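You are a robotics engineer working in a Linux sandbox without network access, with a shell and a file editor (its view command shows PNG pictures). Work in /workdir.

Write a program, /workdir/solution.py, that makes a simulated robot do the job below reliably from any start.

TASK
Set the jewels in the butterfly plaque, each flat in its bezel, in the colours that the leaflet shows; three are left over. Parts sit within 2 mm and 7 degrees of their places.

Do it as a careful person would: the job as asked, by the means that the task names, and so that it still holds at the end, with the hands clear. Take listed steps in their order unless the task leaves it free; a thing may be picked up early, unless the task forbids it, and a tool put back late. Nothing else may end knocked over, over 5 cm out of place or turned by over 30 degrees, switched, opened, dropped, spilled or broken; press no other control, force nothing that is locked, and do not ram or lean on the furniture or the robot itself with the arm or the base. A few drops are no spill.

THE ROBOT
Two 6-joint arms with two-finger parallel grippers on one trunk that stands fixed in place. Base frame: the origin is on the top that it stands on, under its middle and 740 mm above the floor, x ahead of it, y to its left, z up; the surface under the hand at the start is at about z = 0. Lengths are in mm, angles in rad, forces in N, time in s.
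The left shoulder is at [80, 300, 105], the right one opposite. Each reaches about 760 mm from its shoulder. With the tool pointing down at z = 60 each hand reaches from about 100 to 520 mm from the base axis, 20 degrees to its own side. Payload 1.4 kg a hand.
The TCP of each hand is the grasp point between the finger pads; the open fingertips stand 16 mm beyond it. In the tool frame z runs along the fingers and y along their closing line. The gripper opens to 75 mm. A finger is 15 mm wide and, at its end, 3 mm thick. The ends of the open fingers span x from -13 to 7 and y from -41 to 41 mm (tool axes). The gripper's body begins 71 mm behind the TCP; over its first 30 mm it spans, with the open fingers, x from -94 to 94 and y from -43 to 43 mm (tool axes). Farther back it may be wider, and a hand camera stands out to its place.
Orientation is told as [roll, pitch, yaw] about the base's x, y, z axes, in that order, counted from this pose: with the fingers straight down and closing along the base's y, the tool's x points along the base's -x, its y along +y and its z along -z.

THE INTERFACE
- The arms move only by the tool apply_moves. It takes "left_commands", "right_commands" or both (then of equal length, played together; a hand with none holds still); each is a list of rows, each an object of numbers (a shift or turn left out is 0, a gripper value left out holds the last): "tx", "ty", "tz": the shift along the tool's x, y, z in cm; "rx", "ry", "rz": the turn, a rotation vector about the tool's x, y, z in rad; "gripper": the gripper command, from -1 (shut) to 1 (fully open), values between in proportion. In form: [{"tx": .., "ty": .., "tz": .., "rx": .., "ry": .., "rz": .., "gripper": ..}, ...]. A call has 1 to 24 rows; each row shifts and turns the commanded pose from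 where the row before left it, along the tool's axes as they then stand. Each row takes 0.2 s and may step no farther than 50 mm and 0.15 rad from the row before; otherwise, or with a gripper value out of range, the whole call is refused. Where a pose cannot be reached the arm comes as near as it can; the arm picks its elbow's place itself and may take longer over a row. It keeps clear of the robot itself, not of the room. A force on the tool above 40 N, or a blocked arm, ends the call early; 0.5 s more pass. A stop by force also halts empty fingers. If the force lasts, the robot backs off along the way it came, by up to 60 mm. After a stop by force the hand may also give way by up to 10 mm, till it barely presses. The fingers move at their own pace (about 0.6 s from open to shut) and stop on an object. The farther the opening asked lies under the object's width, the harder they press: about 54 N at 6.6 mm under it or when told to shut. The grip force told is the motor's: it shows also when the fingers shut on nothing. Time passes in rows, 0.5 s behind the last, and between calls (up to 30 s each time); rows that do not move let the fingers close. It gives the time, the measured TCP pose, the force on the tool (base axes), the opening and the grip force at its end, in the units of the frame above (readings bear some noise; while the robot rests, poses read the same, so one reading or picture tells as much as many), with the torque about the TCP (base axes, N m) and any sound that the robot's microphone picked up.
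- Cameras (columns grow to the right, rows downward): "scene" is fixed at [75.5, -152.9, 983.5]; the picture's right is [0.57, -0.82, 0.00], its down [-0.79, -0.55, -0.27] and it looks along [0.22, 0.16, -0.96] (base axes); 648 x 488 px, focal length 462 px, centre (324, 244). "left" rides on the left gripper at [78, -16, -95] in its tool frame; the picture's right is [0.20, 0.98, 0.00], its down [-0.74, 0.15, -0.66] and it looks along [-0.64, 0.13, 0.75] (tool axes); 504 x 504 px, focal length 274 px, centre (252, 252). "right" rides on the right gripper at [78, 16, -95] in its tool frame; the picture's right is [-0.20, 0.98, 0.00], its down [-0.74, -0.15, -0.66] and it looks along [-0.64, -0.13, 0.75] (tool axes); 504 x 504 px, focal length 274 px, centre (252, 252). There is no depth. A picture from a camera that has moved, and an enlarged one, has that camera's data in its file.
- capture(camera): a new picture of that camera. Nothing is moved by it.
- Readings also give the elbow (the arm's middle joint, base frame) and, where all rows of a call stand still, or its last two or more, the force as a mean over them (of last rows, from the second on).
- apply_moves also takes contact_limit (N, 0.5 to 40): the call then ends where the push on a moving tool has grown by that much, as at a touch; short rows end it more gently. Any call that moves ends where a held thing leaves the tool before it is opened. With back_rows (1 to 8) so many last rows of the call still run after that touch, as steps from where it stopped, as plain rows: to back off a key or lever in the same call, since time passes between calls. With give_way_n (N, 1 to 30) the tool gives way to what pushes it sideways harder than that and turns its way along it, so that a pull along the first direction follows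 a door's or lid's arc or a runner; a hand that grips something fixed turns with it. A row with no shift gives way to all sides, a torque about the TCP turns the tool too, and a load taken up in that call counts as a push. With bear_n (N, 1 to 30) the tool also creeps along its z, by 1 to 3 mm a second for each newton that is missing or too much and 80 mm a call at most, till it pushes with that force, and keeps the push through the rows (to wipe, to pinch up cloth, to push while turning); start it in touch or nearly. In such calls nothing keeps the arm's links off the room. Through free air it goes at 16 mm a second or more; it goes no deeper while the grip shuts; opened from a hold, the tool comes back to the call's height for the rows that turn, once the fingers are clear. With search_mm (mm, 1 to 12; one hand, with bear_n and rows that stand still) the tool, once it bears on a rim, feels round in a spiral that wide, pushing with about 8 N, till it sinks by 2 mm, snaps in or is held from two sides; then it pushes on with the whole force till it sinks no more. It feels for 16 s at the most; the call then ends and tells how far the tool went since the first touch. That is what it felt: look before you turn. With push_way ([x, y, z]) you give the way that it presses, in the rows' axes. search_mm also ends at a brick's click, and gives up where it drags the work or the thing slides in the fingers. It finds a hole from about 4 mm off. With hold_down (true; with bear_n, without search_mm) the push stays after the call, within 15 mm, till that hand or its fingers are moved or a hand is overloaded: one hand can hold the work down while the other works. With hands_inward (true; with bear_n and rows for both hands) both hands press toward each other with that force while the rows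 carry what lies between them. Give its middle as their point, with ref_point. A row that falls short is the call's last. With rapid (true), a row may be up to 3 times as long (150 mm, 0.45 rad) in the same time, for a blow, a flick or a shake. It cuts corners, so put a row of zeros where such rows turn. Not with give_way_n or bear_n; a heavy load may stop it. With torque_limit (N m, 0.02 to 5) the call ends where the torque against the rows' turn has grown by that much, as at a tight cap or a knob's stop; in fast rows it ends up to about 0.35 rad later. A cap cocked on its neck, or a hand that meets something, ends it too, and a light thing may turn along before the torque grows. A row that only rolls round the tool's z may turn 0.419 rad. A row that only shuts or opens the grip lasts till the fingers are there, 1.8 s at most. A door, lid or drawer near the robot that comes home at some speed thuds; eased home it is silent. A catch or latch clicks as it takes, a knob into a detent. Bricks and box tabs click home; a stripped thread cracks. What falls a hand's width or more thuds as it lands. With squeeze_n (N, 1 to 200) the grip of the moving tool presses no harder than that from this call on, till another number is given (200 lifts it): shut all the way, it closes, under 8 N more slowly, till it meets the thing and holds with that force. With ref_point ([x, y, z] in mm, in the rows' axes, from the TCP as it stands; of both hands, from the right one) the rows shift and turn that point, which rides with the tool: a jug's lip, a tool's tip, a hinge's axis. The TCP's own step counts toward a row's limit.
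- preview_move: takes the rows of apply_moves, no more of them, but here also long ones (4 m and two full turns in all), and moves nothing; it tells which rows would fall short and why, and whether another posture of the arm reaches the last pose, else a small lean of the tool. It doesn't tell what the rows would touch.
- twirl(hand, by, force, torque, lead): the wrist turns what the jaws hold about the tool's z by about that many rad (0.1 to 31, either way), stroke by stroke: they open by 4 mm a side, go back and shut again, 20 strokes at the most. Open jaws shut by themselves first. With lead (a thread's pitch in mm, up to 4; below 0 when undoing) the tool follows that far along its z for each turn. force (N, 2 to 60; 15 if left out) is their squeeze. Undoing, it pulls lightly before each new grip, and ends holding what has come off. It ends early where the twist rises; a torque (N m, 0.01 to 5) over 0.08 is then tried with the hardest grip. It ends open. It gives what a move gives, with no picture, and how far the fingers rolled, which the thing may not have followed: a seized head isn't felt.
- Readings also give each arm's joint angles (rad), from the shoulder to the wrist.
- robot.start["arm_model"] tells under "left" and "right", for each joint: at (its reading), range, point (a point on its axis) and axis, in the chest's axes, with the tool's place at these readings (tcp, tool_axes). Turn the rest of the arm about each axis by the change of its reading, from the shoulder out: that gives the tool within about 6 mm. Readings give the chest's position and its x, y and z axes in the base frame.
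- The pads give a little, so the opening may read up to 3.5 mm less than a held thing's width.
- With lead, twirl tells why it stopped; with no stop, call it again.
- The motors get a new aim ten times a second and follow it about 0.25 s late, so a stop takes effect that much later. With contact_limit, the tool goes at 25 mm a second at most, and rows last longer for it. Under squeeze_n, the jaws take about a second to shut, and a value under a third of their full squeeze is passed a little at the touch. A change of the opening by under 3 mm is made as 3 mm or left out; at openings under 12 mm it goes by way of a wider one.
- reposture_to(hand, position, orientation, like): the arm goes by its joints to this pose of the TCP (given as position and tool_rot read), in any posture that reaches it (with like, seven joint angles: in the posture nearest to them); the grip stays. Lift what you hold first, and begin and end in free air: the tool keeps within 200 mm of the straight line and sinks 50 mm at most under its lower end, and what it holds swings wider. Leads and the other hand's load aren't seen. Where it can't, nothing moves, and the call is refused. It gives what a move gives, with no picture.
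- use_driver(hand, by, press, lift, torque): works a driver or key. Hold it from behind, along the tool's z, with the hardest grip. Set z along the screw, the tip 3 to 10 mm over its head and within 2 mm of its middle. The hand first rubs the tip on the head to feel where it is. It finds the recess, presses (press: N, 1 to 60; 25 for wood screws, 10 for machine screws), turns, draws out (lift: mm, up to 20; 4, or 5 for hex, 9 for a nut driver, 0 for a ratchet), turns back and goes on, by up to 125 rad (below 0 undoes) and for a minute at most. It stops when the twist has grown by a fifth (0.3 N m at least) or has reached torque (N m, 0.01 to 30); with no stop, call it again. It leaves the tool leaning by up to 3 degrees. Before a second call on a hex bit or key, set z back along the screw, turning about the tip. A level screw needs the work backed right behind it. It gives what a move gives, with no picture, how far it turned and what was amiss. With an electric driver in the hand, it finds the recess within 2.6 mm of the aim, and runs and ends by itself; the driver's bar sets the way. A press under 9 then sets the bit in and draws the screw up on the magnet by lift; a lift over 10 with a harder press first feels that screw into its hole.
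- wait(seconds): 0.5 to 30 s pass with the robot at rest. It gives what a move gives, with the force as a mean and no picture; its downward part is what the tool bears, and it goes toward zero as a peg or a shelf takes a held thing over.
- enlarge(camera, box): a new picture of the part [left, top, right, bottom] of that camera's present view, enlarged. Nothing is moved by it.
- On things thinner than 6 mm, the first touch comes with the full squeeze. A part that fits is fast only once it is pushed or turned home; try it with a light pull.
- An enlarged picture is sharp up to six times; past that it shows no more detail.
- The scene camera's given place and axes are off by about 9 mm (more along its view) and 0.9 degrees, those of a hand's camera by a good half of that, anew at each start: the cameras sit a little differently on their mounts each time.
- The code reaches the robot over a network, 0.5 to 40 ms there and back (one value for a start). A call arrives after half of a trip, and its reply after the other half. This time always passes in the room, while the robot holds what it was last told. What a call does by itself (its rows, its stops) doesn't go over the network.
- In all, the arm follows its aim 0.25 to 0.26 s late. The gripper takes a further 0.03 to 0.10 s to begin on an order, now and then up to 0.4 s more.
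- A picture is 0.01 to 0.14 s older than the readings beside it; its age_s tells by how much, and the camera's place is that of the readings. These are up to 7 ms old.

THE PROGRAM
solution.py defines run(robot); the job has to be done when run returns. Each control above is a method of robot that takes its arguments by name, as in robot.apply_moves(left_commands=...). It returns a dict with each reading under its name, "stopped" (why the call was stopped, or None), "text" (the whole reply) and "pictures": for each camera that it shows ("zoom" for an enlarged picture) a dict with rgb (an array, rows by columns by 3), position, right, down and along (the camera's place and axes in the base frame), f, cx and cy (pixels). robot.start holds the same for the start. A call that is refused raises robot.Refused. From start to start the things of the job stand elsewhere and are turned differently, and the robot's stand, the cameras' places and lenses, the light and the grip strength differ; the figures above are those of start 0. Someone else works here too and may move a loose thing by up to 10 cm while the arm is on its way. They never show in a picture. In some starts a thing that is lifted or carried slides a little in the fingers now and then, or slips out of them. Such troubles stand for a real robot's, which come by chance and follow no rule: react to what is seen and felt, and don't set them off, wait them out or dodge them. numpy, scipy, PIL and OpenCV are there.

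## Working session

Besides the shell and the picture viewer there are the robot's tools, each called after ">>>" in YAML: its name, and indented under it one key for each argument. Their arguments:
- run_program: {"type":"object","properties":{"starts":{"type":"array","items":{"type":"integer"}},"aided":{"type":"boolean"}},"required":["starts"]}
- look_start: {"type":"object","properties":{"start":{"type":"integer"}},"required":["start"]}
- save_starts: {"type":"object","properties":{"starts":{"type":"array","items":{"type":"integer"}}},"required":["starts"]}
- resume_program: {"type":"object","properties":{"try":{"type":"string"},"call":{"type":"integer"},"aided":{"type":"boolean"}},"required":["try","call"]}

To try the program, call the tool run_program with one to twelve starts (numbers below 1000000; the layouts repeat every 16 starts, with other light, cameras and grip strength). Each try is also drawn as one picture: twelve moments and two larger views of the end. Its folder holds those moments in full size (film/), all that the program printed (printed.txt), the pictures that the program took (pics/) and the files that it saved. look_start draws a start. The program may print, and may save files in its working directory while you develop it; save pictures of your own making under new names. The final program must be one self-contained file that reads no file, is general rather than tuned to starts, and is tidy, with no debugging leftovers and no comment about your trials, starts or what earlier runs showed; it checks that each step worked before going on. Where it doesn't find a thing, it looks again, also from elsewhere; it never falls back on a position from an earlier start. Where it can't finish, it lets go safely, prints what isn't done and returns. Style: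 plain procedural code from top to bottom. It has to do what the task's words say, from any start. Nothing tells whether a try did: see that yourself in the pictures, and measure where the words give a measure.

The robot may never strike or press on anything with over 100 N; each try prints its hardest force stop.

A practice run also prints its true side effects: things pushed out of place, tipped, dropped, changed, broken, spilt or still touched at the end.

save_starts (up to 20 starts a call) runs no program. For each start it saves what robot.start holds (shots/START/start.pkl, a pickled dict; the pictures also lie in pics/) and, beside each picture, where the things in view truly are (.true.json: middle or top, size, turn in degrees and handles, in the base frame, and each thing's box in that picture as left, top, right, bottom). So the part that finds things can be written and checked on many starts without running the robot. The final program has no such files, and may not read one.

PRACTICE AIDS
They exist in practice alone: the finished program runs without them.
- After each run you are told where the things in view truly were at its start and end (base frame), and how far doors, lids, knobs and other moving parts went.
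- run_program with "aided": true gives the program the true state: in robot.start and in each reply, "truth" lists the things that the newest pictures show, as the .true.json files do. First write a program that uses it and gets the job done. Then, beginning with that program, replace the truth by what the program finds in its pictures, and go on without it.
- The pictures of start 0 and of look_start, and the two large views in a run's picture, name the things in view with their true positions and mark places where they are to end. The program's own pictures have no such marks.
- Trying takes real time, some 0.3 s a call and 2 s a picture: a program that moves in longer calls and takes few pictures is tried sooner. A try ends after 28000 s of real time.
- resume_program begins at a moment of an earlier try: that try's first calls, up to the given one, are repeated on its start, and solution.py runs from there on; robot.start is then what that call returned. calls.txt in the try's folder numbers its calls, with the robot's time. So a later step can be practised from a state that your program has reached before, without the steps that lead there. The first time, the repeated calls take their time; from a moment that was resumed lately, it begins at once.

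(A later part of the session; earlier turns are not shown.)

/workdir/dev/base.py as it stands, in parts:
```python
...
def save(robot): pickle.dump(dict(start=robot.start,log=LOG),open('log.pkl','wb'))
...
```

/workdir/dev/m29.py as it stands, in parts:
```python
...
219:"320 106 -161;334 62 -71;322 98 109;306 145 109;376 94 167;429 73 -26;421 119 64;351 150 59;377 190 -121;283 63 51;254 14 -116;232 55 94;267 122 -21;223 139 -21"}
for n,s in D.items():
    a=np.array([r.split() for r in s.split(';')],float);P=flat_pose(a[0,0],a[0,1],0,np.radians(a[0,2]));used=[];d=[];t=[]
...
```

View /workdir/tmp/moved29.png

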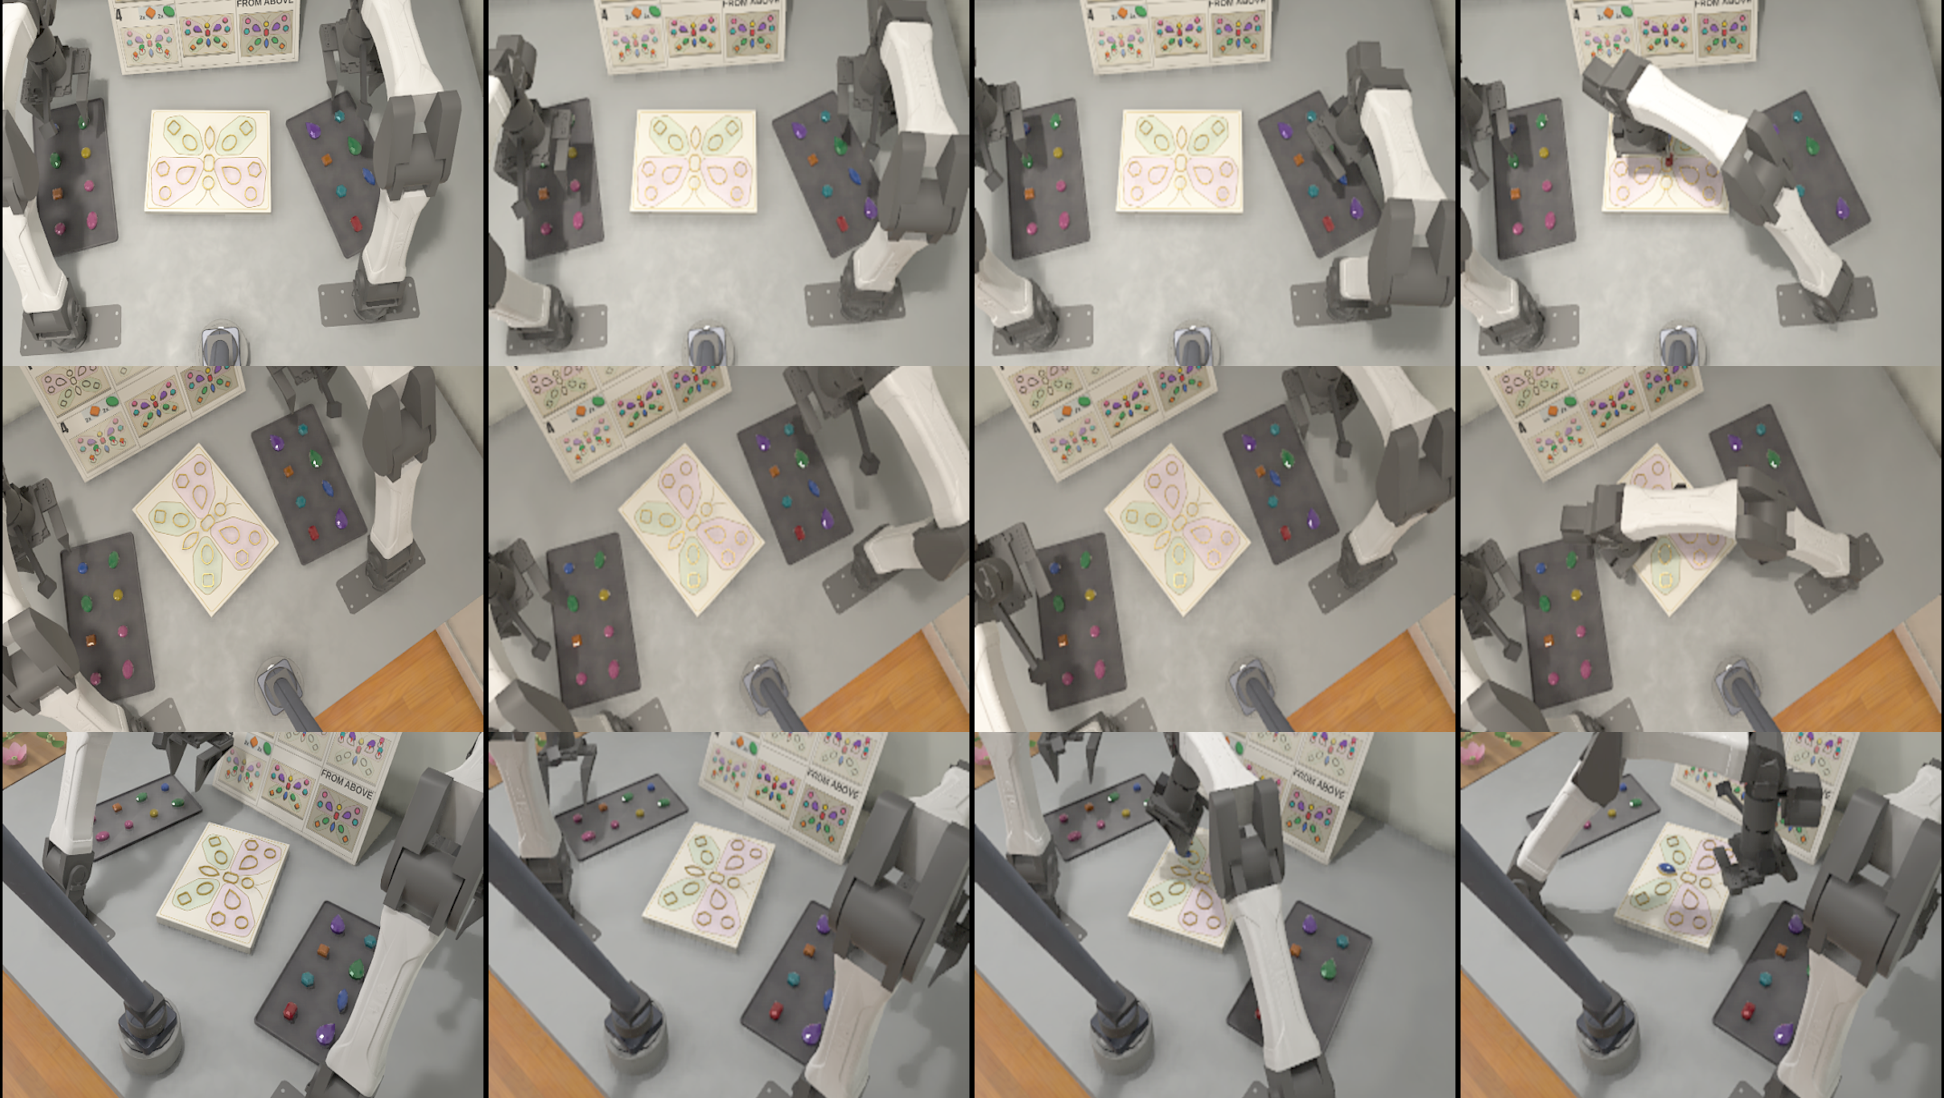

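>>> run_program:
  starts: [220,221,222,223,224,225,226,227,228,229,230,231]

```text
start 220: the program ran to its end; ended at 677 s after 578 calls; force stops 0; side effects: none; picture: runs/030_start220/film.png
truly, at the start (base frame, mm): butterfly plaque middle [291.0, -73.0, 12.0], turned -11.0 degrees; yellow round jewel middle [372.0, 177.0, 12.0], turned -11.0 degrees; red oblong jewel middle [346.0, -336.0, 12.0], turned 3.0 degrees; blue marquise jewel middle [414.0, -401.0, 12.0], turned 14.0 degrees; purple teardrop jewel middle [350.0, -404.0, 12.0], turned -13.0 degrees; pink round jewel middle [306.0, 179.0, 12.0], turned -27.0 degrees; teal hexagon jewel middle [412.0, -333.0, 12.0], turned 22.0 degrees; green oval jewel middle [374.0, 245.0, 12.0], turned 10.0 degrees; orange square jewel middle [308.0, 247.0, 12.0], turned -1.0 degrees; purple teardrop jewel middle [545.0, -328.0, 12.0], turned 24.0 degrees; pink round jewel middle [242.0, 249.0, 12.0], turned 2.0 degrees; teal hexagon jewel middle [546.0, -396.0, 12.0], turned 36.0 degrees; green oval jewel middle [438.0, 175.0, 12.0], turned -22.0 degrees; orange square jewel middle [478.0, -331.0, 12.0], turned 6.0 degrees; blue round jewel middle [440.0, 243.0, 12.0], turned -3.0 degrees; jewel tray middle [446.0, -366.0, 5.0], turned -88.0 degrees
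truly, at the end (base frame, mm): butterfly plaque middle [291.0, -73.0, 12.0], turned -11.0 degrees; yellow round jewel middle [300.0, -29.0, 28.0], turned -101.0 degrees; red oblong jewel middle [293.0, -66.0, 28.0], turned 79.0 degrees; blue marquise jewel middle [283.0, -114.0, 28.0], turned 79.0 degrees; purple teardrop jewel middle [250.0, -36.0, 28.0], turned -43.0 degrees; pink round jewel middle [394.0, -26.0, 28.0], turned 57.0 degrees; teal hexagon jewel middle [197.0, -35.0, 28.0], turned 34.0 degrees; green oval jewel middle [243.0, -97.0, 28.0], turned 29.0 degrees; orange square jewel middle [360.0, -150.0, 28.0], turned -51.0 degrees; purple teardrop jewel middle [345.0, -54.0, 28.0], turned -159.0 degrees; pink round jewel middle [213.0, 9.0, 28.0], turned -101.0 degrees; teal hexagon jewel middle [394.0, -73.0, 28.0], turned 124.0 degrees; green oval jewel middle [328.0, -113.0, 28.0], turned -51.0 degrees; orange square jewel middle [201.0, -119.0, 28.0], turned -61.0 degrees; jewel tray middle [340.0, 212.0, 5.0], turned -92.0 degrees; blue round jewel middle [440.0, 243.0, 12.0], turned -3.0 degrees
Setback: the jewel is not where it was

start 221: the program ran to its end; ended at 623 s after 585 calls; force stops 0; side effects: none; picture: runs/030_start221/film.png
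truly, at the start (base frame, mm): butterfly plaque middle [352.0, 217.0, 12.0], turned -86.0 degrees; yellow round jewel middle [333.0, 442.0, 12.0], turned -19.0 degrees; red oblong jewel middle [135.0, -74.0, 12.0], turned 20.0 degrees; blue marquise jewel middle [220.0, -116.0, 12.0], turned 31.0 degrees; purple teardrop jewel middle [159.0, -138.0, 12.0], turned 4.0 degrees; pink round jewel middle [268.0, 453.0, 12.0], turned -35.0 degrees; teal hexagon jewel middle [197.0, -52.0, 12.0], turned 40.0 degrees; green oval jewel middle [344.0, 509.0, 12.0], turned 3.0 degrees; orange square jewel middle [279.0, 520.0, 12.0], turned -9.0 degrees; purple teardrop jewel middle [323.0, -7.0, 12.0], turned 42.0 degrees; pink round jewel middle [214.0, 530.0, 12.0], turned -6.0 degrees; teal hexagon jewel middle [344.0, -73.0, 12.0], turned 53.0 degrees; green oval jewel middle [398.0, 431.0, 12.0], turned -30.0 degrees; orange square jewel middle [259.0, -30.0, 12.0], turned 23.0 degrees; pink oval jewel middle [203.0, 463.0, 12.0], turned -20.0 degrees; jewel tray middle [306.0, 481.0, 5.0], turned -99.0 degrees
truly, at the end (base frame, mm): butterfly plaque middle [352.0, 217.0, 12.0], turned -86.0 degrees; yellow round jewel middle [398.0, 221.0, 28.0], turned -41.0 degrees; red oblong jewel middle [359.0, 217.0, 28.0], turned -176.0 degrees; blue marquise jewel middle [309.0, 213.0, 28.0], turned 5.0 degrees; purple teardrop jewel middle [385.0, 170.0, 28.0], turned 126.0 degrees; pink round jewel middle [410.0, 313.0, 28.0], turned -86.0 degrees; teal hexagon jewel middle [364.0, 318.0, 28.0], turned 140.0 degrees; green oval jewel middle [316.0, 258.0, 28.0], turned -45.0 degrees; orange square jewel middle [284.0, 292.0, 28.0], turned -136.0 degrees; purple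 teardrop jewel middle [377.0, 267.0, 28.0], turned -118.0 degrees; pink round jewel middle [424.0, 130.0, 28.0], turned -18.0 degrees; teal hexagon jewel middle [380.0, 118.0, 28.0], turned -11.0 degrees; green oval jewel middle [323.0, 170.0, 28.0], turned 54.0 degrees; orange square jewel middle [297.0, 131.0, 28.0], turned 54.0 degrees; pink oval jewel middle [203.0, 463.0, 12.0], turned -20.0 degrees; jewel tray middle [306.0, 481.0, 5.0], turned -99.0 degrees

start 222: the program ran to its end; ended at 611 s after 538 calls; force stops 0; side effects: none; picture: runs/030_start222/film.png
truly, at the start (base frame, mm): butterfly plaque middle [250.0, -89.0, 12.0], turned 160.0 degrees; yellow round jewel middle [311.0, 145.0, 12.0], turned 1.0 degrees; red oblong jewel middle [220.0, -343.0, 12.0], turned 3.0 degrees; blue marquise jewel middle [289.0, -408.0, 12.0], turned 14.0 degrees; pink round jewel middle [246.0, 134.0, 12.0], turned -16.0 degrees; teal hexagon jewel middle [286.0, -340.0, 12.0], turned 23.0 degrees; green oval jewel middle [300.0, 212.0, 12.0], turned 22.0 degrees; orange square jewel middle [235.0, 201.0, 12.0], turned 11.0 degrees; purple teardrop jewel middle [420.0, -334.0, 12.0], turned 25.0 degrees; pink round jewel middle [170.0, 189.0, 12.0], turned 13.0 degrees; teal hexagon jewel middle [421.0, -402.0, 12.0], turned 36.0 degrees; green oval jewel middle [376.0, 156.0, 12.0], turned -11.0 degrees; orange square jewel middle [352.0, -337.0, 12.0], turned 6.0 degrees; blue round jewel middle [365.0, 223.0, 12.0], turned 9.0 degrees; green teardrop jewel middle [357.0, -405.0, 12.0], turned 9.0 degrees; jewel tray middle [321.0, -373.0, 5.0], turned -88.0 degrees
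truly, at the end (base frame, mm): butterfly plaque middle [250.0, -89.0, 12.0], turned 160.0 degrees; yellow round jewel middle [235.0, -132.0, 28.0], turned 70.0 degrees; red oblong jewel middle [247.0, -96.0, 28.0], turned -110.0 degrees; blue marquise jewel middle [265.0, -50.0, 28.0], turned 70.0 degrees; purple teardrop jewel middle [195.0, -100.0, 28.0], turned 11.0 degrees; pink round jewel middle [314.0, -183.0, 28.0], turned -155.0 degrees; teal hexagon jewel middle [337.0, -143.0, 28.0], turned 85.0 degrees; green oval jewel middle [303.0, -75.0, 28.0], turned -160.0 degrees; orange square jewel middle [196.0, -3.0, 28.0], turned -60.0 degrees; purple teardrop jewel middle [286.0, -133.0, 28.0], turned 128.0 degrees; pink round jewel middle [141.0, -119.0, 28.0], turned 2.0 degrees; teal hexagon jewel middle [149.0, -73.0, 28.0], turned 115.0 degrees; green oval jewel middle [220.0, -43.0, 28.0], turned -61.0 degrees; orange square jewel middle [348.0, -59.0, 28.0], turned 20.0 degrees; green teardrop jewel middle [357.0, -405.0, 12.0], turned 9.0 degrees; jewel tray middle [321.0, -373.0, 5.0], turned -88.0 degrees

start 223: the program ran to its end; ended at 705 s after 603 calls; force stops 0; side effects: none; picture: runs/030_start223/film.png
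truly, at the start (base frame, mm): butterfly plaque middle [277.0, 221.0, 12.0], turned 16.0 degrees; yellow round jewel middle [299.0, 463.0, 12.0], turned -17.0 degrees; red oblong jewel middle [196.0, -52.0, 12.0], turned 17.0 degrees; blue marquise jewel middle [278.0, -100.0, 12.0], turned 27.0 degrees; purple teardrop jewel middle [216.0, -118.0, 12.0], turned 0.0 degrees; pink round jewel middle [233.0, 472.0, 12.0], turned -33.0 degrees; teal hexagon jewel middle [259.0, -34.0, 12.0], turned 36.0 degrees; green oval jewel middle [308.0, 530.0, 12.0], turned 4.0 degrees; orange square jewel middle [242.0, 539.0, 12.0], turned -7.0 degrees; purple teardrop jewel middle [388.0, 3.0, 12.0], turned 38.0 degrees; pink round jewel middle [177.0, 548.0, 12.0], turned -4.0 degrees; teal hexagon jewel middle [405.0, -64.0, 12.0], turned 49.0 degrees; green oval jewel middle [364.0, 454.0, 12.0], turned -29.0 degrees; orange square jewel middle [323.0, -16.0, 12.0], turned 20.0 degrees; pink oval jewel middle [168.0, 481.0, 12.0], turned -18.0 degrees; jewel tray middle [271.0, 501.0, 5.0], turned -98.0 degrees
truly, at the end (base frame, mm): butterfly plaque middle [277.0, 221.0, 12.0], turned 16.0 degrees; yellow round jewel middle [264.0, 266.0, 28.0], turned -96.0 degrees; red oblong jewel middle [275.0, 229.0, 28.0], turned 106.0 degrees; blue marquise jewel middle [289.0, 181.0, 28.0], turned -74.0 degrees; purple teardrop jewel middle [315.0, 263.0, 28.0], turned -132.0 degrees; pink round jewel middle [171.0, 259.0, 28.0], turned 151.0 degrees; teal hexagon jewel middle [176.0, 213.0, 28.0], turned 62.0 degrees; green oval jewel middle [244.0, 178.0, 28.0], turned -124.0 degrees; orange square jewel middle [217.0, 139.0, 28.0], turned -124.0 degrees; purple teardrop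 jewel middle [222.0, 236.0, 28.0], turned -16.0 degrees; pink round jewel middle [347.0, 311.0, 28.0], turned -74.0 degrees; teal hexagon jewel middle [368.0, 269.0, 28.0], turned -28.0 degrees; green oval jewel middle [328.0, 203.0, 28.0], turned -24.0 degrees; orange square jewel middle [372.0, 185.0, 28.0], turned -23.0 degrees; pink oval jewel middle [168.0, 481.0, 12.0], turned -18.0 degrees; jewel tray middle [271.0, 501.0, 5.0], turned -98.0 degrees

start 224: the program ran to its end; ended at 633 s after 562 calls; force stops 0; side effects: none; picture: runs/030_start224/film.png
truly, at the start (base frame, mm): butterfly plaque middle [329.0, 122.0, 12.0], turned -17.0 degrees; yellow round jewel middle [328.0, 346.0, 12.0], turned -22.0 degrees; red oblong jewel middle [195.0, -167.0, 12.0], turned 6.0 degrees; blue marquise jewel middle [267.0, -229.0, 12.0], turned 17.0 degrees; purple teardrop jewel middle [203.0, -235.0, 12.0], turned -10.0 degrees; pink round jewel middle [263.0, 360.0, 12.0], turned -38.0 degrees; teal hexagon jewel middle [261.0, -161.0, 12.0], turned 26.0 degrees; green oval jewel middle [342.0, 413.0, 12.0], turned 0.0 degrees; purple teardrop jewel middle [394.0, -148.0, 12.0], turned 28.0 degrees; teal hexagon jewel middle [399.0, -216.0, 12.0], turned 39.0 degrees; green oval jewel middle [392.0, 332.0, 12.0], turned -33.0 degrees; orange square jewel middle [327.0, -155.0, 12.0], turned 9.0 degrees; green teardrop jewel middle [335.0, -222.0, 12.0], turned 12.0 degrees; blue round jewel middle [407.0, 398.0, 12.0], turned -14.0 degrees; jewel tray middle [303.0, 386.0, 5.0], turned -102.0 degrees; jewel tray middle [297.0, -192.0, 5.0], turned -85.0 degrees
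truly, at the end (base frame, mm): butterfly plaque middle [329.0, 122.0, 12.0], turned -17.0 degrees; yellow round jewel middle [342.0, 166.0, 28.0], turned -107.0 degrees; red oblong jewel middle [331.0, 129.0, 28.0], turned 74.0 degrees; blue marquise jewel middle [317.0, 81.0, 28.0], turned 73.0 degrees; purple teardrop jewel middle [384.0, 136.0, 28.0], turned -165.0 degrees; pink round jewel middle [436.0, 158.0, 28.0], turned 6.0 degrees; teal hexagon jewel middle [239.0, 169.0, 28.0], turned 29.0 degrees; green oval jewel middle [278.0, 104.0, 28.0], turned 23.0 degrees; orange square jewel middle [234.0, 85.0, 28.0], turned -67.0 degrees; purple teardrop jewel middle [291.0, 163.0, 28.0], turned -49.0 degrees; pink round jewel middle [260.0, 211.0, 28.0], turned -39.0 degrees; teal hexagon jewel middle [430.0, 112.0, 28.0], turned 58.0 degrees; green oval jewel middle [362.0, 78.0, 28.0], turned -57.0 degrees; orange square jewel middle [388.0, 40.0, 28.0], turned 33.0 degrees; green teardrop jewel middle [335.0, -222.0, 12.0], turned 12.0 degrees; jewel tray middle [303.0, 386.0, 5.0], turned -102.0 degrees

start 225: the program ran to its end; ended at 622 s after 567 calls; force stops 0; side effects: none; picture: runs/030_start225/film.png
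truly, at the start (base frame, mm): butterfly plaque middle [336.0, 9.0, 12.0], turned 85.0 degrees; yellow round jewel middle [372.0, 282.0, 12.0], turned -1.0 degrees; red oblong jewel middle [191.0, -295.0, 12.0], turned 21.0 degrees; blue marquise jewel middle [277.0, -336.0, 12.0], turned 31.0 degrees; purple teardrop jewel middle [216.0, -359.0, 12.0], turned 4.0 degrees; pink round jewel middle [307.0, 272.0, 12.0], turned -17.0 degrees; teal hexagon jewel middle [253.0, -272.0, 12.0], turned 40.0 degrees; green oval jewel middle [362.0, 349.0, 12.0], turned 20.0 degrees; orange square jewel middle [297.0, 339.0, 12.0], turned 9.0 degrees; purple teardrop jewel middle [379.0, -226.0, 12.0], turned 42.0 degrees; pink round jewel middle [231.0, 330.0, 12.0], turned 12.0 degrees; teal hexagon jewel middle [401.0, -291.0, 12.0], turned 54.0 degrees; green oval jewel middle [437.0, 291.0, 12.0], turned -12.0 degrees; orange square jewel middle [316.0, -250.0, 12.0], turned 24.0 degrees; blue round jewel middle [427.0, 359.0, 12.0], turned 7.0 degrees; jewel tray middle [334.0, 310.0, 5.0], turned -82.0 degrees
truly, at the end (base frame, mm): butterfly plaque middle [336.0, 9.0, 12.0], turned 85.0 degrees; yellow round jewel middle [289.0, 13.0, 28.0], turned -27.0 degrees; red oblong jewel middle [327.0, 10.0, 28.0], turned 175.0 degrees; blue marquise jewel middle [377.0, 5.0, 28.0], turned -5.0 degrees; purple teardrop jewel middle [311.0, 60.0, 28.0], turned -63.0 degrees; pink round jewel middle [278.0, 106.0, 28.0], turned -50.0 degrees; teal hexagon jewel middle [307.0, -89.0, 28.0], turned 70.0 degrees; green oval jewel middle [364.0, -38.0, 28.0], turned -55.0 degrees; orange square jewel middle [404.0, 84.0, 28.0], turned -45.0 degrees; purple teardrop jewel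 middle [302.0, -37.0, 28.0], turned 53.0 degrees; pink round jewel middle [262.0, -77.0, 28.0], turned 63.0 degrees; teal hexagon jewel middle [324.0, 110.0, 28.0], turned 40.0 degrees; green oval jewel middle [371.0, 51.0, 28.0], turned 45.0 degrees; orange square jewel middle [390.0, -77.0, 28.0], turned -55.0 degrees; green teardrop jewel middle [340.0, -313.0, 12.0], turned 26.0 degrees; jewel tray middle [334.0, 310.0, 5.0], turned -82.0 degrees
Setback: the right arm stopped: stopped in row 1 (right hand): the held thing left the tool; the commanded pose is now the measured one
Setback: the jewel is not where it was

start 226: the program ran to its end; ended at 550 s after 520 calls; force stops 0; side effects: none; picture: runs/030_start226/film.png
truly, at the start (base frame, mm): butterfly plaque middle [225.0, 43.0, 12.0], turned -179.0 degrees; yellow round jewel middle [391.0, 267.0, 12.0], turned 0.0 degrees; red oblong jewel middle [208.0, -151.0, 12.0], turned -7.0 degrees; blue marquise jewel middle [264.0, -228.0, 12.0], turned 3.0 degrees; purple teardrop jewel middle [200.0, -219.0, 12.0], turned -24.0 degrees; pink round jewel middle [326.0, 256.0, 12.0], turned -16.0 degrees; teal hexagon jewel middle [273.0, -161.0, 12.0], turned 12.0 degrees; green oval jewel middle [380.0, 334.0, 12.0], turned 21.0 degrees; orange square jewel middle [314.0, 323.0, 12.0], turned 10.0 degrees; purple teardrop jewel middle [406.0, -179.0, 12.0], turned 14.0 degrees; pink round jewel middle [249.0, 312.0, 12.0], turned 13.0 degrees; teal hexagon jewel middle [394.0, -246.0, 12.0], turned 26.0 degrees; green oval jewel middle [456.0, 278.0, 12.0], turned -11.0 degrees; orange square jewel middle [339.0, -170.0, 12.0], turned -4.0 degrees; jewel tray middle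 [353.0, 295.0, 5.0], turned -80.0 degrees; blue round jewel middle [445.0, 345.0, 12.0], turned 8.0 degrees
truly, at the end (base frame, mm): butterfly plaque middle [225.0, 43.0, 12.0], turned -179.0 degrees; yellow round jewel middle [226.0, -3.0, 28.0], turned -44.0 degrees; red oblong jewel middle [225.0, 35.0, 28.0], turned 92.0 degrees; blue marquise jewel middle [224.0, 85.0, 28.0], turned 91.0 degrees; purple teardrop jewel middle [177.0, 12.0, 28.0], turned 33.0 degrees; pink round jewel middle [134.0, -25.0, 28.0], turned -111.0 degrees; teal hexagon jewel middle [326.0, 26.0, 28.0], turned -13.0 degrees; green oval jewel middle [268.0, 76.0, 28.0], turned 41.0 degrees; orange square jewel middle [305.0, 107.0, 28.0], turned -49.0 degrees; purple teardrop jewel middle [274.0, 15.0, 28.0], turned 150.0 degrees; pink round jewel middle [319.0, -20.0, 28.0], turned 1.0 degrees; teal hexagon jewel middle [126.0, 20.0, 28.0], turned 137.0 degrees; green oval jewel middle [181.0, 74.0, 28.0], turned -39.0 degrees; orange square jewel middle [142.0, 103.0, 28.0], turned 142.0 degrees; green teardrop jewel middle [331.0, -237.0, 12.0], turned -2.0 degrees; jewel tray middle [301.0, -199.0, 5.0], turned -98.0 degrees

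start 227: the program ran to its end; ended at 607 s after 554 calls; force stops 0; side effects: none; picture: runs/030_start227/film.png
truly, at the start (base frame, mm): butterfly plaque middle [240.0, 63.0, 12.0], turned -84.0 degrees; yellow round jewel middle [318.0, 273.0, 12.0], turned -9.0 degrees; red oblong jewel middle [192.0, -168.0, 12.0], turned -2.0 degrees; blue marquise jewel middle [254.0, -239.0, 12.0], turned 9.0 degrees; purple teardrop jewel middle [190.0, -236.0, 12.0], turned -19.0 degrees; pink round jewel middle [252.0, 273.0, 12.0], turned -25.0 degrees; teal hexagon jewel middle [258.0, -171.0, 12.0], turned 17.0 degrees; green oval jewel middle [317.0, 341.0, 12.0], turned 13.0 degrees; orange square jewel middle [251.0, 341.0, 12.0], turned 1.0 degrees; purple teardrop jewel middle [391.0, -177.0, 12.0], turned 19.0 degrees; pink round jewel middle [185.0, 340.0, 12.0], turned 4.0 degrees; teal hexagon jewel middle [386.0, -245.0, 12.0], turned 31.0 degrees; green oval jewel middle [384.0, 274.0, 12.0], turned -20.0 degrees; orange square jewel middle [324.0, -174.0, 12.0], turned 1.0 degrees; blue round jewel middle [383.0, 342.0, 12.0], turned -1.0 degrees; green teardrop jewel middle [322.0, -242.0, 12.0], turned 4.0 degrees
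truly, at the end (base frame, mm): butterfly plaque middle [240.0, 63.0, 12.0], turned -84.0 degrees; yellow round jewel middle [285.0, 67.0, 28.0], turned -40.0 degrees; red oblong jewel middle [247.0, 64.0, 28.0], turned 6.0 degrees; blue marquise jewel middle [197.0, 59.0, 28.0], turned 6.0 degrees; purple teardrop jewel middle [274.0, 18.0, 28.0], turned 128.0 degrees; pink round jewel middle [297.0, 161.0, 28.0], turned -84.0 degrees; teal hexagon jewel middle [249.0, 164.0, 28.0], turned 81.0 degrees; green oval jewel middle [203.0, 104.0, 28.0], turned -44.0 degrees; orange square jewel middle [170.0, 137.0, 28.0], turned 136.0 degrees; purple teardrop jewel middle [264.0, 114.0, 28.0], turned -116.0 degrees; pink round jewel middle [314.0, -22.0, 28.0], turned 73.0 degrees; teal hexagon jewel middle [269.0, -34.0, 28.0], turned 51.0 degrees; green oval jewel middle [212.0, 16.0, 28.0], turned -124.0 degrees; orange square jewel middle [186.0, -23.0, 28.0], turned 56.0 degrees; green teardrop jewel middle [322.0, -242.0, 12.0], turned 4.0 degrees; jewel tray middle [284.0, 307.0, 5.0], turned -89.0 degrees
Setback: the jewel is not where it was

start 228: the program ran to its end; ended at 735 s after 620 calls; force stops 0; side effects: none; picture: runs/030_start228/film.png
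truly, at the start (base frame, mm): butterfly plaque middle [297.0, 0.0, 12.0], turned -14.0 degrees; yellow round jewel middle [343.0, 266.0, 12.0], turned 8.0 degrees; red oblong jewel middle [207.0, -210.0, 12.0], turned -11.0 degrees; blue marquise jewel middle [257.0, -290.0, 12.0], turned -1.0 degrees; purple teardrop jewel middle [194.0, -277.0, 12.0], turned -28.0 degrees; pink round jewel middle [280.0, 247.0, 12.0], turned -8.0 degrees; teal hexagon jewel middle [271.0, -224.0, 12.0], turned 8.0 degrees; green oval jewel middle [324.0, 331.0, 12.0], turned 29.0 degrees; orange square jewel middle [260.0, 312.0, 12.0], turned 18.0 degrees; purple teardrop jewel middle [402.0, -251.0, 12.0], turned 10.0 degrees; pink round jewel middle [197.0, 292.0, 12.0], turned 20.0 degrees; teal hexagon jewel middle [386.0, -318.0, 12.0], turned 22.0 degrees; green oval jewel middle [407.0, 285.0, 12.0], turned -4.0 degrees; orange square jewel middle [336.0, -237.0, 12.0], turned -8.0 degrees; blue round jewel middle [387.0, 350.0, 12.0], turned 16.0 degrees; green teardrop jewel middle [324.0, -304.0, 12.0], turned -6.0 degrees
truly, at the end (base frame, mm): butterfly plaque middle [297.0, 0.0, 12.0], turned -14.0 degrees; yellow round jewel middle [308.0, 45.0, 28.0], turned -59.0 degrees; red oblong jewel middle [300.0, 8.0, 28.0], turned 76.0 degrees; blue marquise jewel middle [288.0, -41.0, 28.0], turned 77.0 degrees; purple teardrop jewel middle [351.0, 17.0, 28.0], turned -162.0 degrees; pink round jewel middle [223.0, 86.0, 28.0], turned -36.0 degrees; teal hexagon jewel middle [204.0, 43.0, 28.0], turned 92.0 degrees; green oval jewel middle [247.0, -21.0, 28.0], turned 26.0 degrees; orange square jewel middle [362.0, -79.0, 28.0], turned 36.0 degrees; purple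 teardrop jewel middle [257.0, 40.0, 28.0], turned -45.0 degrees; pink round jewel middle [402.0, 43.0, 28.0], turned 144.0 degrees; teal hexagon jewel middle [399.0, -4.0, 28.0], turned -59.0 degrees; green oval jewel middle [333.0, -42.0, 28.0], turned -53.0 degrees; orange square jewel middle [204.0, -41.0, 28.0], turned -64.0 degrees; green teardrop jewel middle [324.0, -304.0, 12.0], turned -6.0 degrees; jewel tray middle [302.0, 289.0, 5.0], turned -73.0 degrees
Setback: the right arm stopped: stopped in row 17 (right hand): the held thing left the tool; the commanded pose is now the measured one
Setback: the jewel has shifted in the fingers
Setback: the left arm stopped: stopped in row 1 (right hand): the held thing left the tool; the commanded pose is now the measured one
Setback: the jewel is not between the fingers

start 229: the program ran to its end; ended at 699 s after 598 calls; force stops 0; side effects: none; picture: runs/030_start229/film.png
truly, at the start (base frame, mm): butterfly plaque middle [255.0, -28.0, 12.0], turned 2.0 degrees; yellow round jewel middle [345.0, 221.0, 12.0], turned 8.0 degrees; red oblong jewel middle [193.0, -229.0, 12.0], turned -2.0 degrees; blue marquise jewel middle [255.0, -300.0, 12.0], turned 8.0 degrees; purple teardrop jewel middle [191.0, -297.0, 12.0], turned -19.0 degrees; pink round jewel middle [282.0, 202.0, 12.0], turned -8.0 degrees; teal hexagon jewel middle [259.0, -233.0, 12.0], turned 17.0 degrees; green oval jewel middle [325.0, 286.0, 12.0], turned 29.0 degrees; orange square jewel middle [262.0, 267.0, 12.0], turned 18.0 degrees; purple teardrop jewel middle [392.0, -239.0, 12.0], turned 19.0 degrees; pink round jewel middle [199.0, 247.0, 12.0], turned 21.0 degrees; teal hexagon jewel middle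 [387.0, -308.0, 12.0], turned 31.0 degrees; green oval jewel middle [408.0, 240.0, 12.0], turned -4.0 degrees; orange square jewel middle [325.0, -236.0, 12.0], turned 1.0 degrees; blue round jewel middle [388.0, 305.0, 12.0], turned 16.0 degrees; green teardrop jewel middle [323.0, -304.0, 12.0], turned 3.0 degrees
truly, at the end (base frame, mm): butterfly plaque middle [332.0, -48.0, 12.0], turned 2.0 degrees; yellow round jewel middle [330.0, -2.0, 28.0], turned -88.0 degrees; red oblong jewel middle [332.0, -40.0, 28.0], turned -88.0 degrees; blue marquise jewel middle [334.0, -91.0, 28.0], turned 92.0 degrees; purple teardrop jewel middle [379.0, -17.0, 28.0], turned -146.0 degrees; pink round jewel middle [238.0, 15.0, 28.0], turned -43.0 degrees; teal hexagon jewel middle [231.0, -31.0, 28.0], turned -13.0 degrees; green oval jewel middle [289.0, -82.0, 28.0], turned 42.0 degrees; orange square jewel middle [415.0, -108.0, 28.0], turned 52.0 degrees; purple teardrop jewel middle [283.0, -21.0, 28.0], turned -30.0 degrees; pink round jewel middle [422.0, 21.0, 28.0], turned 47.0 degrees; teal hexagon jewel middle [432.0, -25.0, 28.0], turned -163.0 degrees; green oval jewel middle [377.0, -79.0, 28.0], turned -38.0 degrees; orange square jewel middle [253.0, -113.0, 28.0], turned 42.0 degrees; blue round jewel middle [388.0, 305.0, 12.0], turned 16.0 degrees; jewel tray middle [303.0, 244.0, 5.0], turned -73.0 degrees
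Setback: the views of the right hand camera do not agree

start 230: the program ran to its end; ended at 689 s after 596 calls; force stops 0; side effects: none; picture: runs/030_start230/film.png
truly, at the start (base frame, mm): butterfly plaque middle [335.0, 202.0, 12.0], turned -89.0 degrees; yellow round jewel middle [339.0, 445.0, 12.0], turned -9.0 degrees; red oblong jewel middle [180.0, -14.0, 12.0], turned -20.0 degrees; blue marquise jewel middle [219.0, -101.0, 12.0], turned -9.0 degrees; purple teardrop jewel middle [158.0, -79.0, 12.0], turned -36.0 degrees; pink round jewel middle [273.0, 444.0, 12.0], turned -25.0 degrees; teal hexagon jewel middle [242.0, -37.0, 12.0], turned 0.0 degrees; green oval jewel middle [338.0, 513.0, 12.0], turned 12.0 degrees; orange square jewel middle [272.0, 512.0, 12.0], turned 1.0 degrees; purple teardrop jewel middle [368.0, -83.0, 12.0], turned 2.0 degrees; pink round jewel middle [206.0, 512.0, 12.0], turned 4.0 degrees; teal hexagon jewel middle [342.0, -147.0, 12.0], turned 13.0 degrees; green oval jewel middle [405.0, 445.0, 12.0], turned -20.0 degrees; orange square jewel middle [304.0, -60.0, 12.0], turned -17.0 degrees; pink oval jewel middle [207.0, 444.0, 12.0], turned -10.0 degrees; jewel tray middle [306.0, 479.0, 5.0], turned -90.0 degrees
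truly, at the end (base frame, mm): butterfly plaque middle [335.0, 202.0, 12.0], turned -89.0 degrees; yellow round jewel middle [381.0, 204.0, 28.0], turned -44.0 degrees; red oblong jewel middle [343.0, 202.0, 28.0], turned -179.0 degrees; blue marquise jewel middle [292.0, 202.0, 28.0], turned 1.0 degrees; purple teardrop jewel middle [365.0, 155.0, 28.0], turned 123.0 degrees; pink round jewel middle [399.0, 295.0, 28.0], turned -66.0 degrees; teal hexagon jewel middle [353.0, 303.0, 28.0], turned 76.0 degrees; green oval jewel middle [302.0, 245.0, 28.0], turned -49.0 degrees; orange square jewel middle [271.0, 282.0, 28.0], turned -139.0 degrees; purple teardrop jewel middle [363.0, 251.0, 28.0], turned -121.0 degrees; pink round jewel middle [402.0, 111.0, 28.0], turned -112.0 degrees; teal hexagon jewel middle [356.0, 103.0, 28.0], turned 46.0 degrees; green oval jewel middle [304.0, 158.0, 28.0], turned 51.0 degrees; orange square jewel middle [275.0, 121.0, 28.0], turned -39.0 degrees; pink oval jewel middle [207.0, 444.0, 12.0], turned -10.0 degrees; jewel tray middle [306.0, 479.0, 5.0], turned -90.0 degrees
Setback: the jewel is not between the open fingers
Setback: the jewel is not where it was

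start 231: the program ran to its end; ended at 627 s after 554 calls; force stops 0; side effects: none; picture: runs/030_start231/film.png
truly, at the start (base frame, mm): butterfly plaque middle [224.0, -10.0, 12.0], turned 18.0 degrees; yellow round jewel middle [335.0, 297.0, 12.0], turned 20.0 degrees; red oblong jewel middle [184.0, -213.0, 12.0], turned 0.0 degrees; blue marquise jewel middle [249.0, -282.0, 12.0], turned 10.0 degrees; purple teardrop jewel middle [184.0, -281.0, 12.0], turned -17.0 degrees; pink round jewel middle [278.0, 265.0, 12.0], turned 4.0 degrees; teal hexagon jewel middle [250.0, -214.0, 12.0], turned 19.0 degrees; green oval jewel middle [302.0, 356.0, 12.0], turned 41.0 degrees; orange square jewel middle [244.0, 324.0, 12.0], turned 30.0 degrees; purple teardrop jewel middle [384.0, -216.0, 12.0], turned 21.0 degrees; pink round jewel middle [187.0, 292.0, 12.0], turned 33.0 degrees; teal hexagon jewel middle [381.0, -285.0, 12.0], turned 32.0 degrees; green oval jewel middle [393.0, 329.0, 12.0], turned 8.0 degrees; orange square jewel middle [316.0, -216.0, 12.0], turned 3.0 degrees; green teardrop jewel middle [316.0, -283.0, 12.0], turned 5.0 degrees; blue round jewel middle [360.0, 388.0, 12.0], turned 28.0 degrees
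truly, at the end (base frame, mm): butterfly plaque middle [224.0, -10.0, 12.0], turned 18.0 degrees; yellow round jewel middle [209.0, 33.0, 28.0], turned -50.0 degrees; red oblong jewel middle [221.0, -2.0, 28.0], turned -72.0 degrees; blue marquise jewel middle [237.0, -50.0, 28.0], turned 108.0 degrees; purple teardrop jewel middle [168.0, 3.0, 28.0], turned -14.0 degrees; pink round jewel middle [115.0, 24.0, 28.0], turned -49.0 degrees; teal hexagon jewel middle [122.0, -22.0, 28.0], turned 2.0 degrees; green oval jewel middle [191.0, -54.0, 28.0], turned -122.0 degrees; orange square jewel middle [319.0, -44.0, 28.0], turned 68.0 degrees; purple teardrop jewel middle [260.0, 33.0, 28.0], turned -130.0 degrees; pink round jewel middle [290.0, 81.0, 28.0], turned 108.0 degrees; teal hexagon jewel middle [312.0, 40.0, 28.0], turned 33.0 degrees; green oval jewel middle [275.0, -27.0, 28.0], turned -22.0 degrees; orange square jewel middle [165.0, -94.0, 28.0], turned 58.0 degrees; jewel tray middle [290.0, 310.0, 5.0], turned -61.0 degrees; green teardrop jewel middle [316.0, -283.0, 12.0], turned 5.0 degrees
```

```bash
cd /workdir; cd dev; python - <<'E'
s=open('m29.py').read()
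a=s.index('D={'); b=s.index('for n,s in')
D='''D={220:"291 -73 -11;300 -29 -101;293 -66 79;283 -114 79;250 -36 -43;394 -26 57;197 -35 34;243 -97 29;360 -150 -51;345 -54 -159;213 9 -101;394 -73 124;328 -113 -51;201 -119 -61",
221:"352 217 -86;398 221 -41;359 217 -176;309 213 5;385 170 126;410 313 -86;364 318 140;316 258 -45;284 292 -136;377 267 -118;424 130 -18;380 118 -11;323 170 54;297 131 54",
222:"250 -89 160;235 -132 70;247 -96 -110;265 -50 70;195 -100 11;314 -183 -155;337 -143 85;303 -75 -160;196 -3 -60;286 -133 128;141 -119 2;149 -73 115;220 -43 -61;348 -59 20",
223:"277 221 16;264 266 -96;275 229 106;289 181 -74;315 263 -132;171 259 151;176 213 62;244 178 -124;217 139 -124;222 236 -16;347 311 -74;368 269 -28;328 203 -24;372 185 -23",
224:"329 122 -17;342 166 -107;331 129 74;317 81 73;384 136 -165;436 158 6;239 169 29;278 104 23;234 85 -67;291 163 -49;260 211 -39;430 112 58;362 78 -57;388 40 33",
225:"336 9 85;289 13 -27;327 10 175;377 5 -5;311 60 -63;278 106 -50;307 -89 70;364 -38 -55;404 84 -45;302 -37 53;262 -77 63;324 110 40;371 51 45;390 -77 -55",
226:"225 43 -179;226 -3 -44;225 35 92;224 85 91;177 12 33;134 -25 -111;326 26 -13;268 76 41;305 107 -49;274 15 150;319 -20 1;126 20 137;181 74 -39;142 103 142",
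227:"240 63 -84;285 67 -40;247 64 6;197 59 6;274 18 128;297 161 -84;249 164 81;203 104 -44;170 137 136;264 114 -116;314 -22 73;269 -34 51;212 16 -124;186 -23 56",
228:"297 0 -14;308 45 -59;300 8 76;288 -41 77;351 17 -162;223 86 -36;204 43 92;247 -21 26;362 -79 36;257 40 -45;402 43 144;399 -4 -59;333 -42 -53;204 -41 -64",
229:"332 -48 2;330 -2 -88;332 -40 -88;334 -91 92;379 -17 -146;238 15 -43;231 -31 -13;289 -82 42;415 -108 52;283 -21 -30;422 21 47;432 -25 -163;377 -79 -38;253 -113 42",
230:"335 202 -89;381 204 -44;343 202 -179;292 202 1;365 155 123;399 295 -66;353 303 76;302 245 -49;271 282 -139;363 251 -121;402 111 -112;356 103 46;304 158 51;275 121 -39",
231:"224 -10 18;209 33 -50;221 -2 -72;237 -50 108;168 3 -14;115 24 -49;122 -22 2;191 -54 -122;319 -44 68;260 33 -130;290 81 108;312 40 33;275 -27 -22;165 -94 58"}
'''
open('m30.py','w').write(s[:a]+D+s[b:])
E
python m30.py; cd ..; ls runs/030_start229/pics | head -40 | tr '\n' ' '; python - <<'E'
from PIL import Image
import glob
ims=[Image.open(sorted(glob.glob(f'runs/030_start{n}/film/*.png'))[-1]).convert('RGB').resize((486,366)) for n in range(220,232)]
W=Image.new('RGB',(486*4,366*3))
for k,im in enumerate(ims): W.paste(im,(486*(k%4),366*(k//4)))
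W.save('tmp/ends30.png')
E
```

```text
220 bezels 13 yellow at head True worst mm 1.6 deg 0.5
221 bezels 13 yellow at head True worst mm 1.6 deg 1.0
222 bezels 13 yellow at head True worst mm 1.2 deg 1.0
223 bezels 13 yellow at head True worst mm 1.3 deg 1.0
224 bezels 13 yellow at head True worst mm 1.5 deg 1.0
225 bezels 13 yellow at head True worst mm 1.2 deg 0.5
226 bezels 13 yellow at head True worst mm 1.6 deg 1.0
227 bezels 13 yellow at head True worst mm 1.4 deg 1.0
228 bezels 13 yellow at head True worst mm 1.6 deg 1.0
229 bezels 13 yellow at head True worst mm 1.2 deg 0.0
230 bezels 13 yellow at head True worst mm 1.2 deg 0.5
231 bezels 13 yellow at head True worst mm 1.2 deg 1.0
000_left.json 000_left.png 000_right.json 000_right.png 000_scene.json 000_scene.png 003_left.json 003_left.png 004_zoom.json 004_zoom.png 008_zoom.json 008_zoom.png 010_zoom.json 010_zoom.png 011_zoom.json 011_zoom.png 012_zoom.json 012_zoom.png 015_zoom.json 015_zoom.png 016_zoom.json 016_zoom.png 017_zoom.json 017_zoom.png 019_zoom.json 019_zoom.png 023_zoom.json 023_zoom.png 026_zoom.json 026_zoom.png 027_zoom.json 027_zoom.png 028_zoom.json 028_zoom.png 030_zoom.json 030_zoom.png 031_zoom.json 031_zoom.png 032_zoom.json 032_zoom.png 
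```

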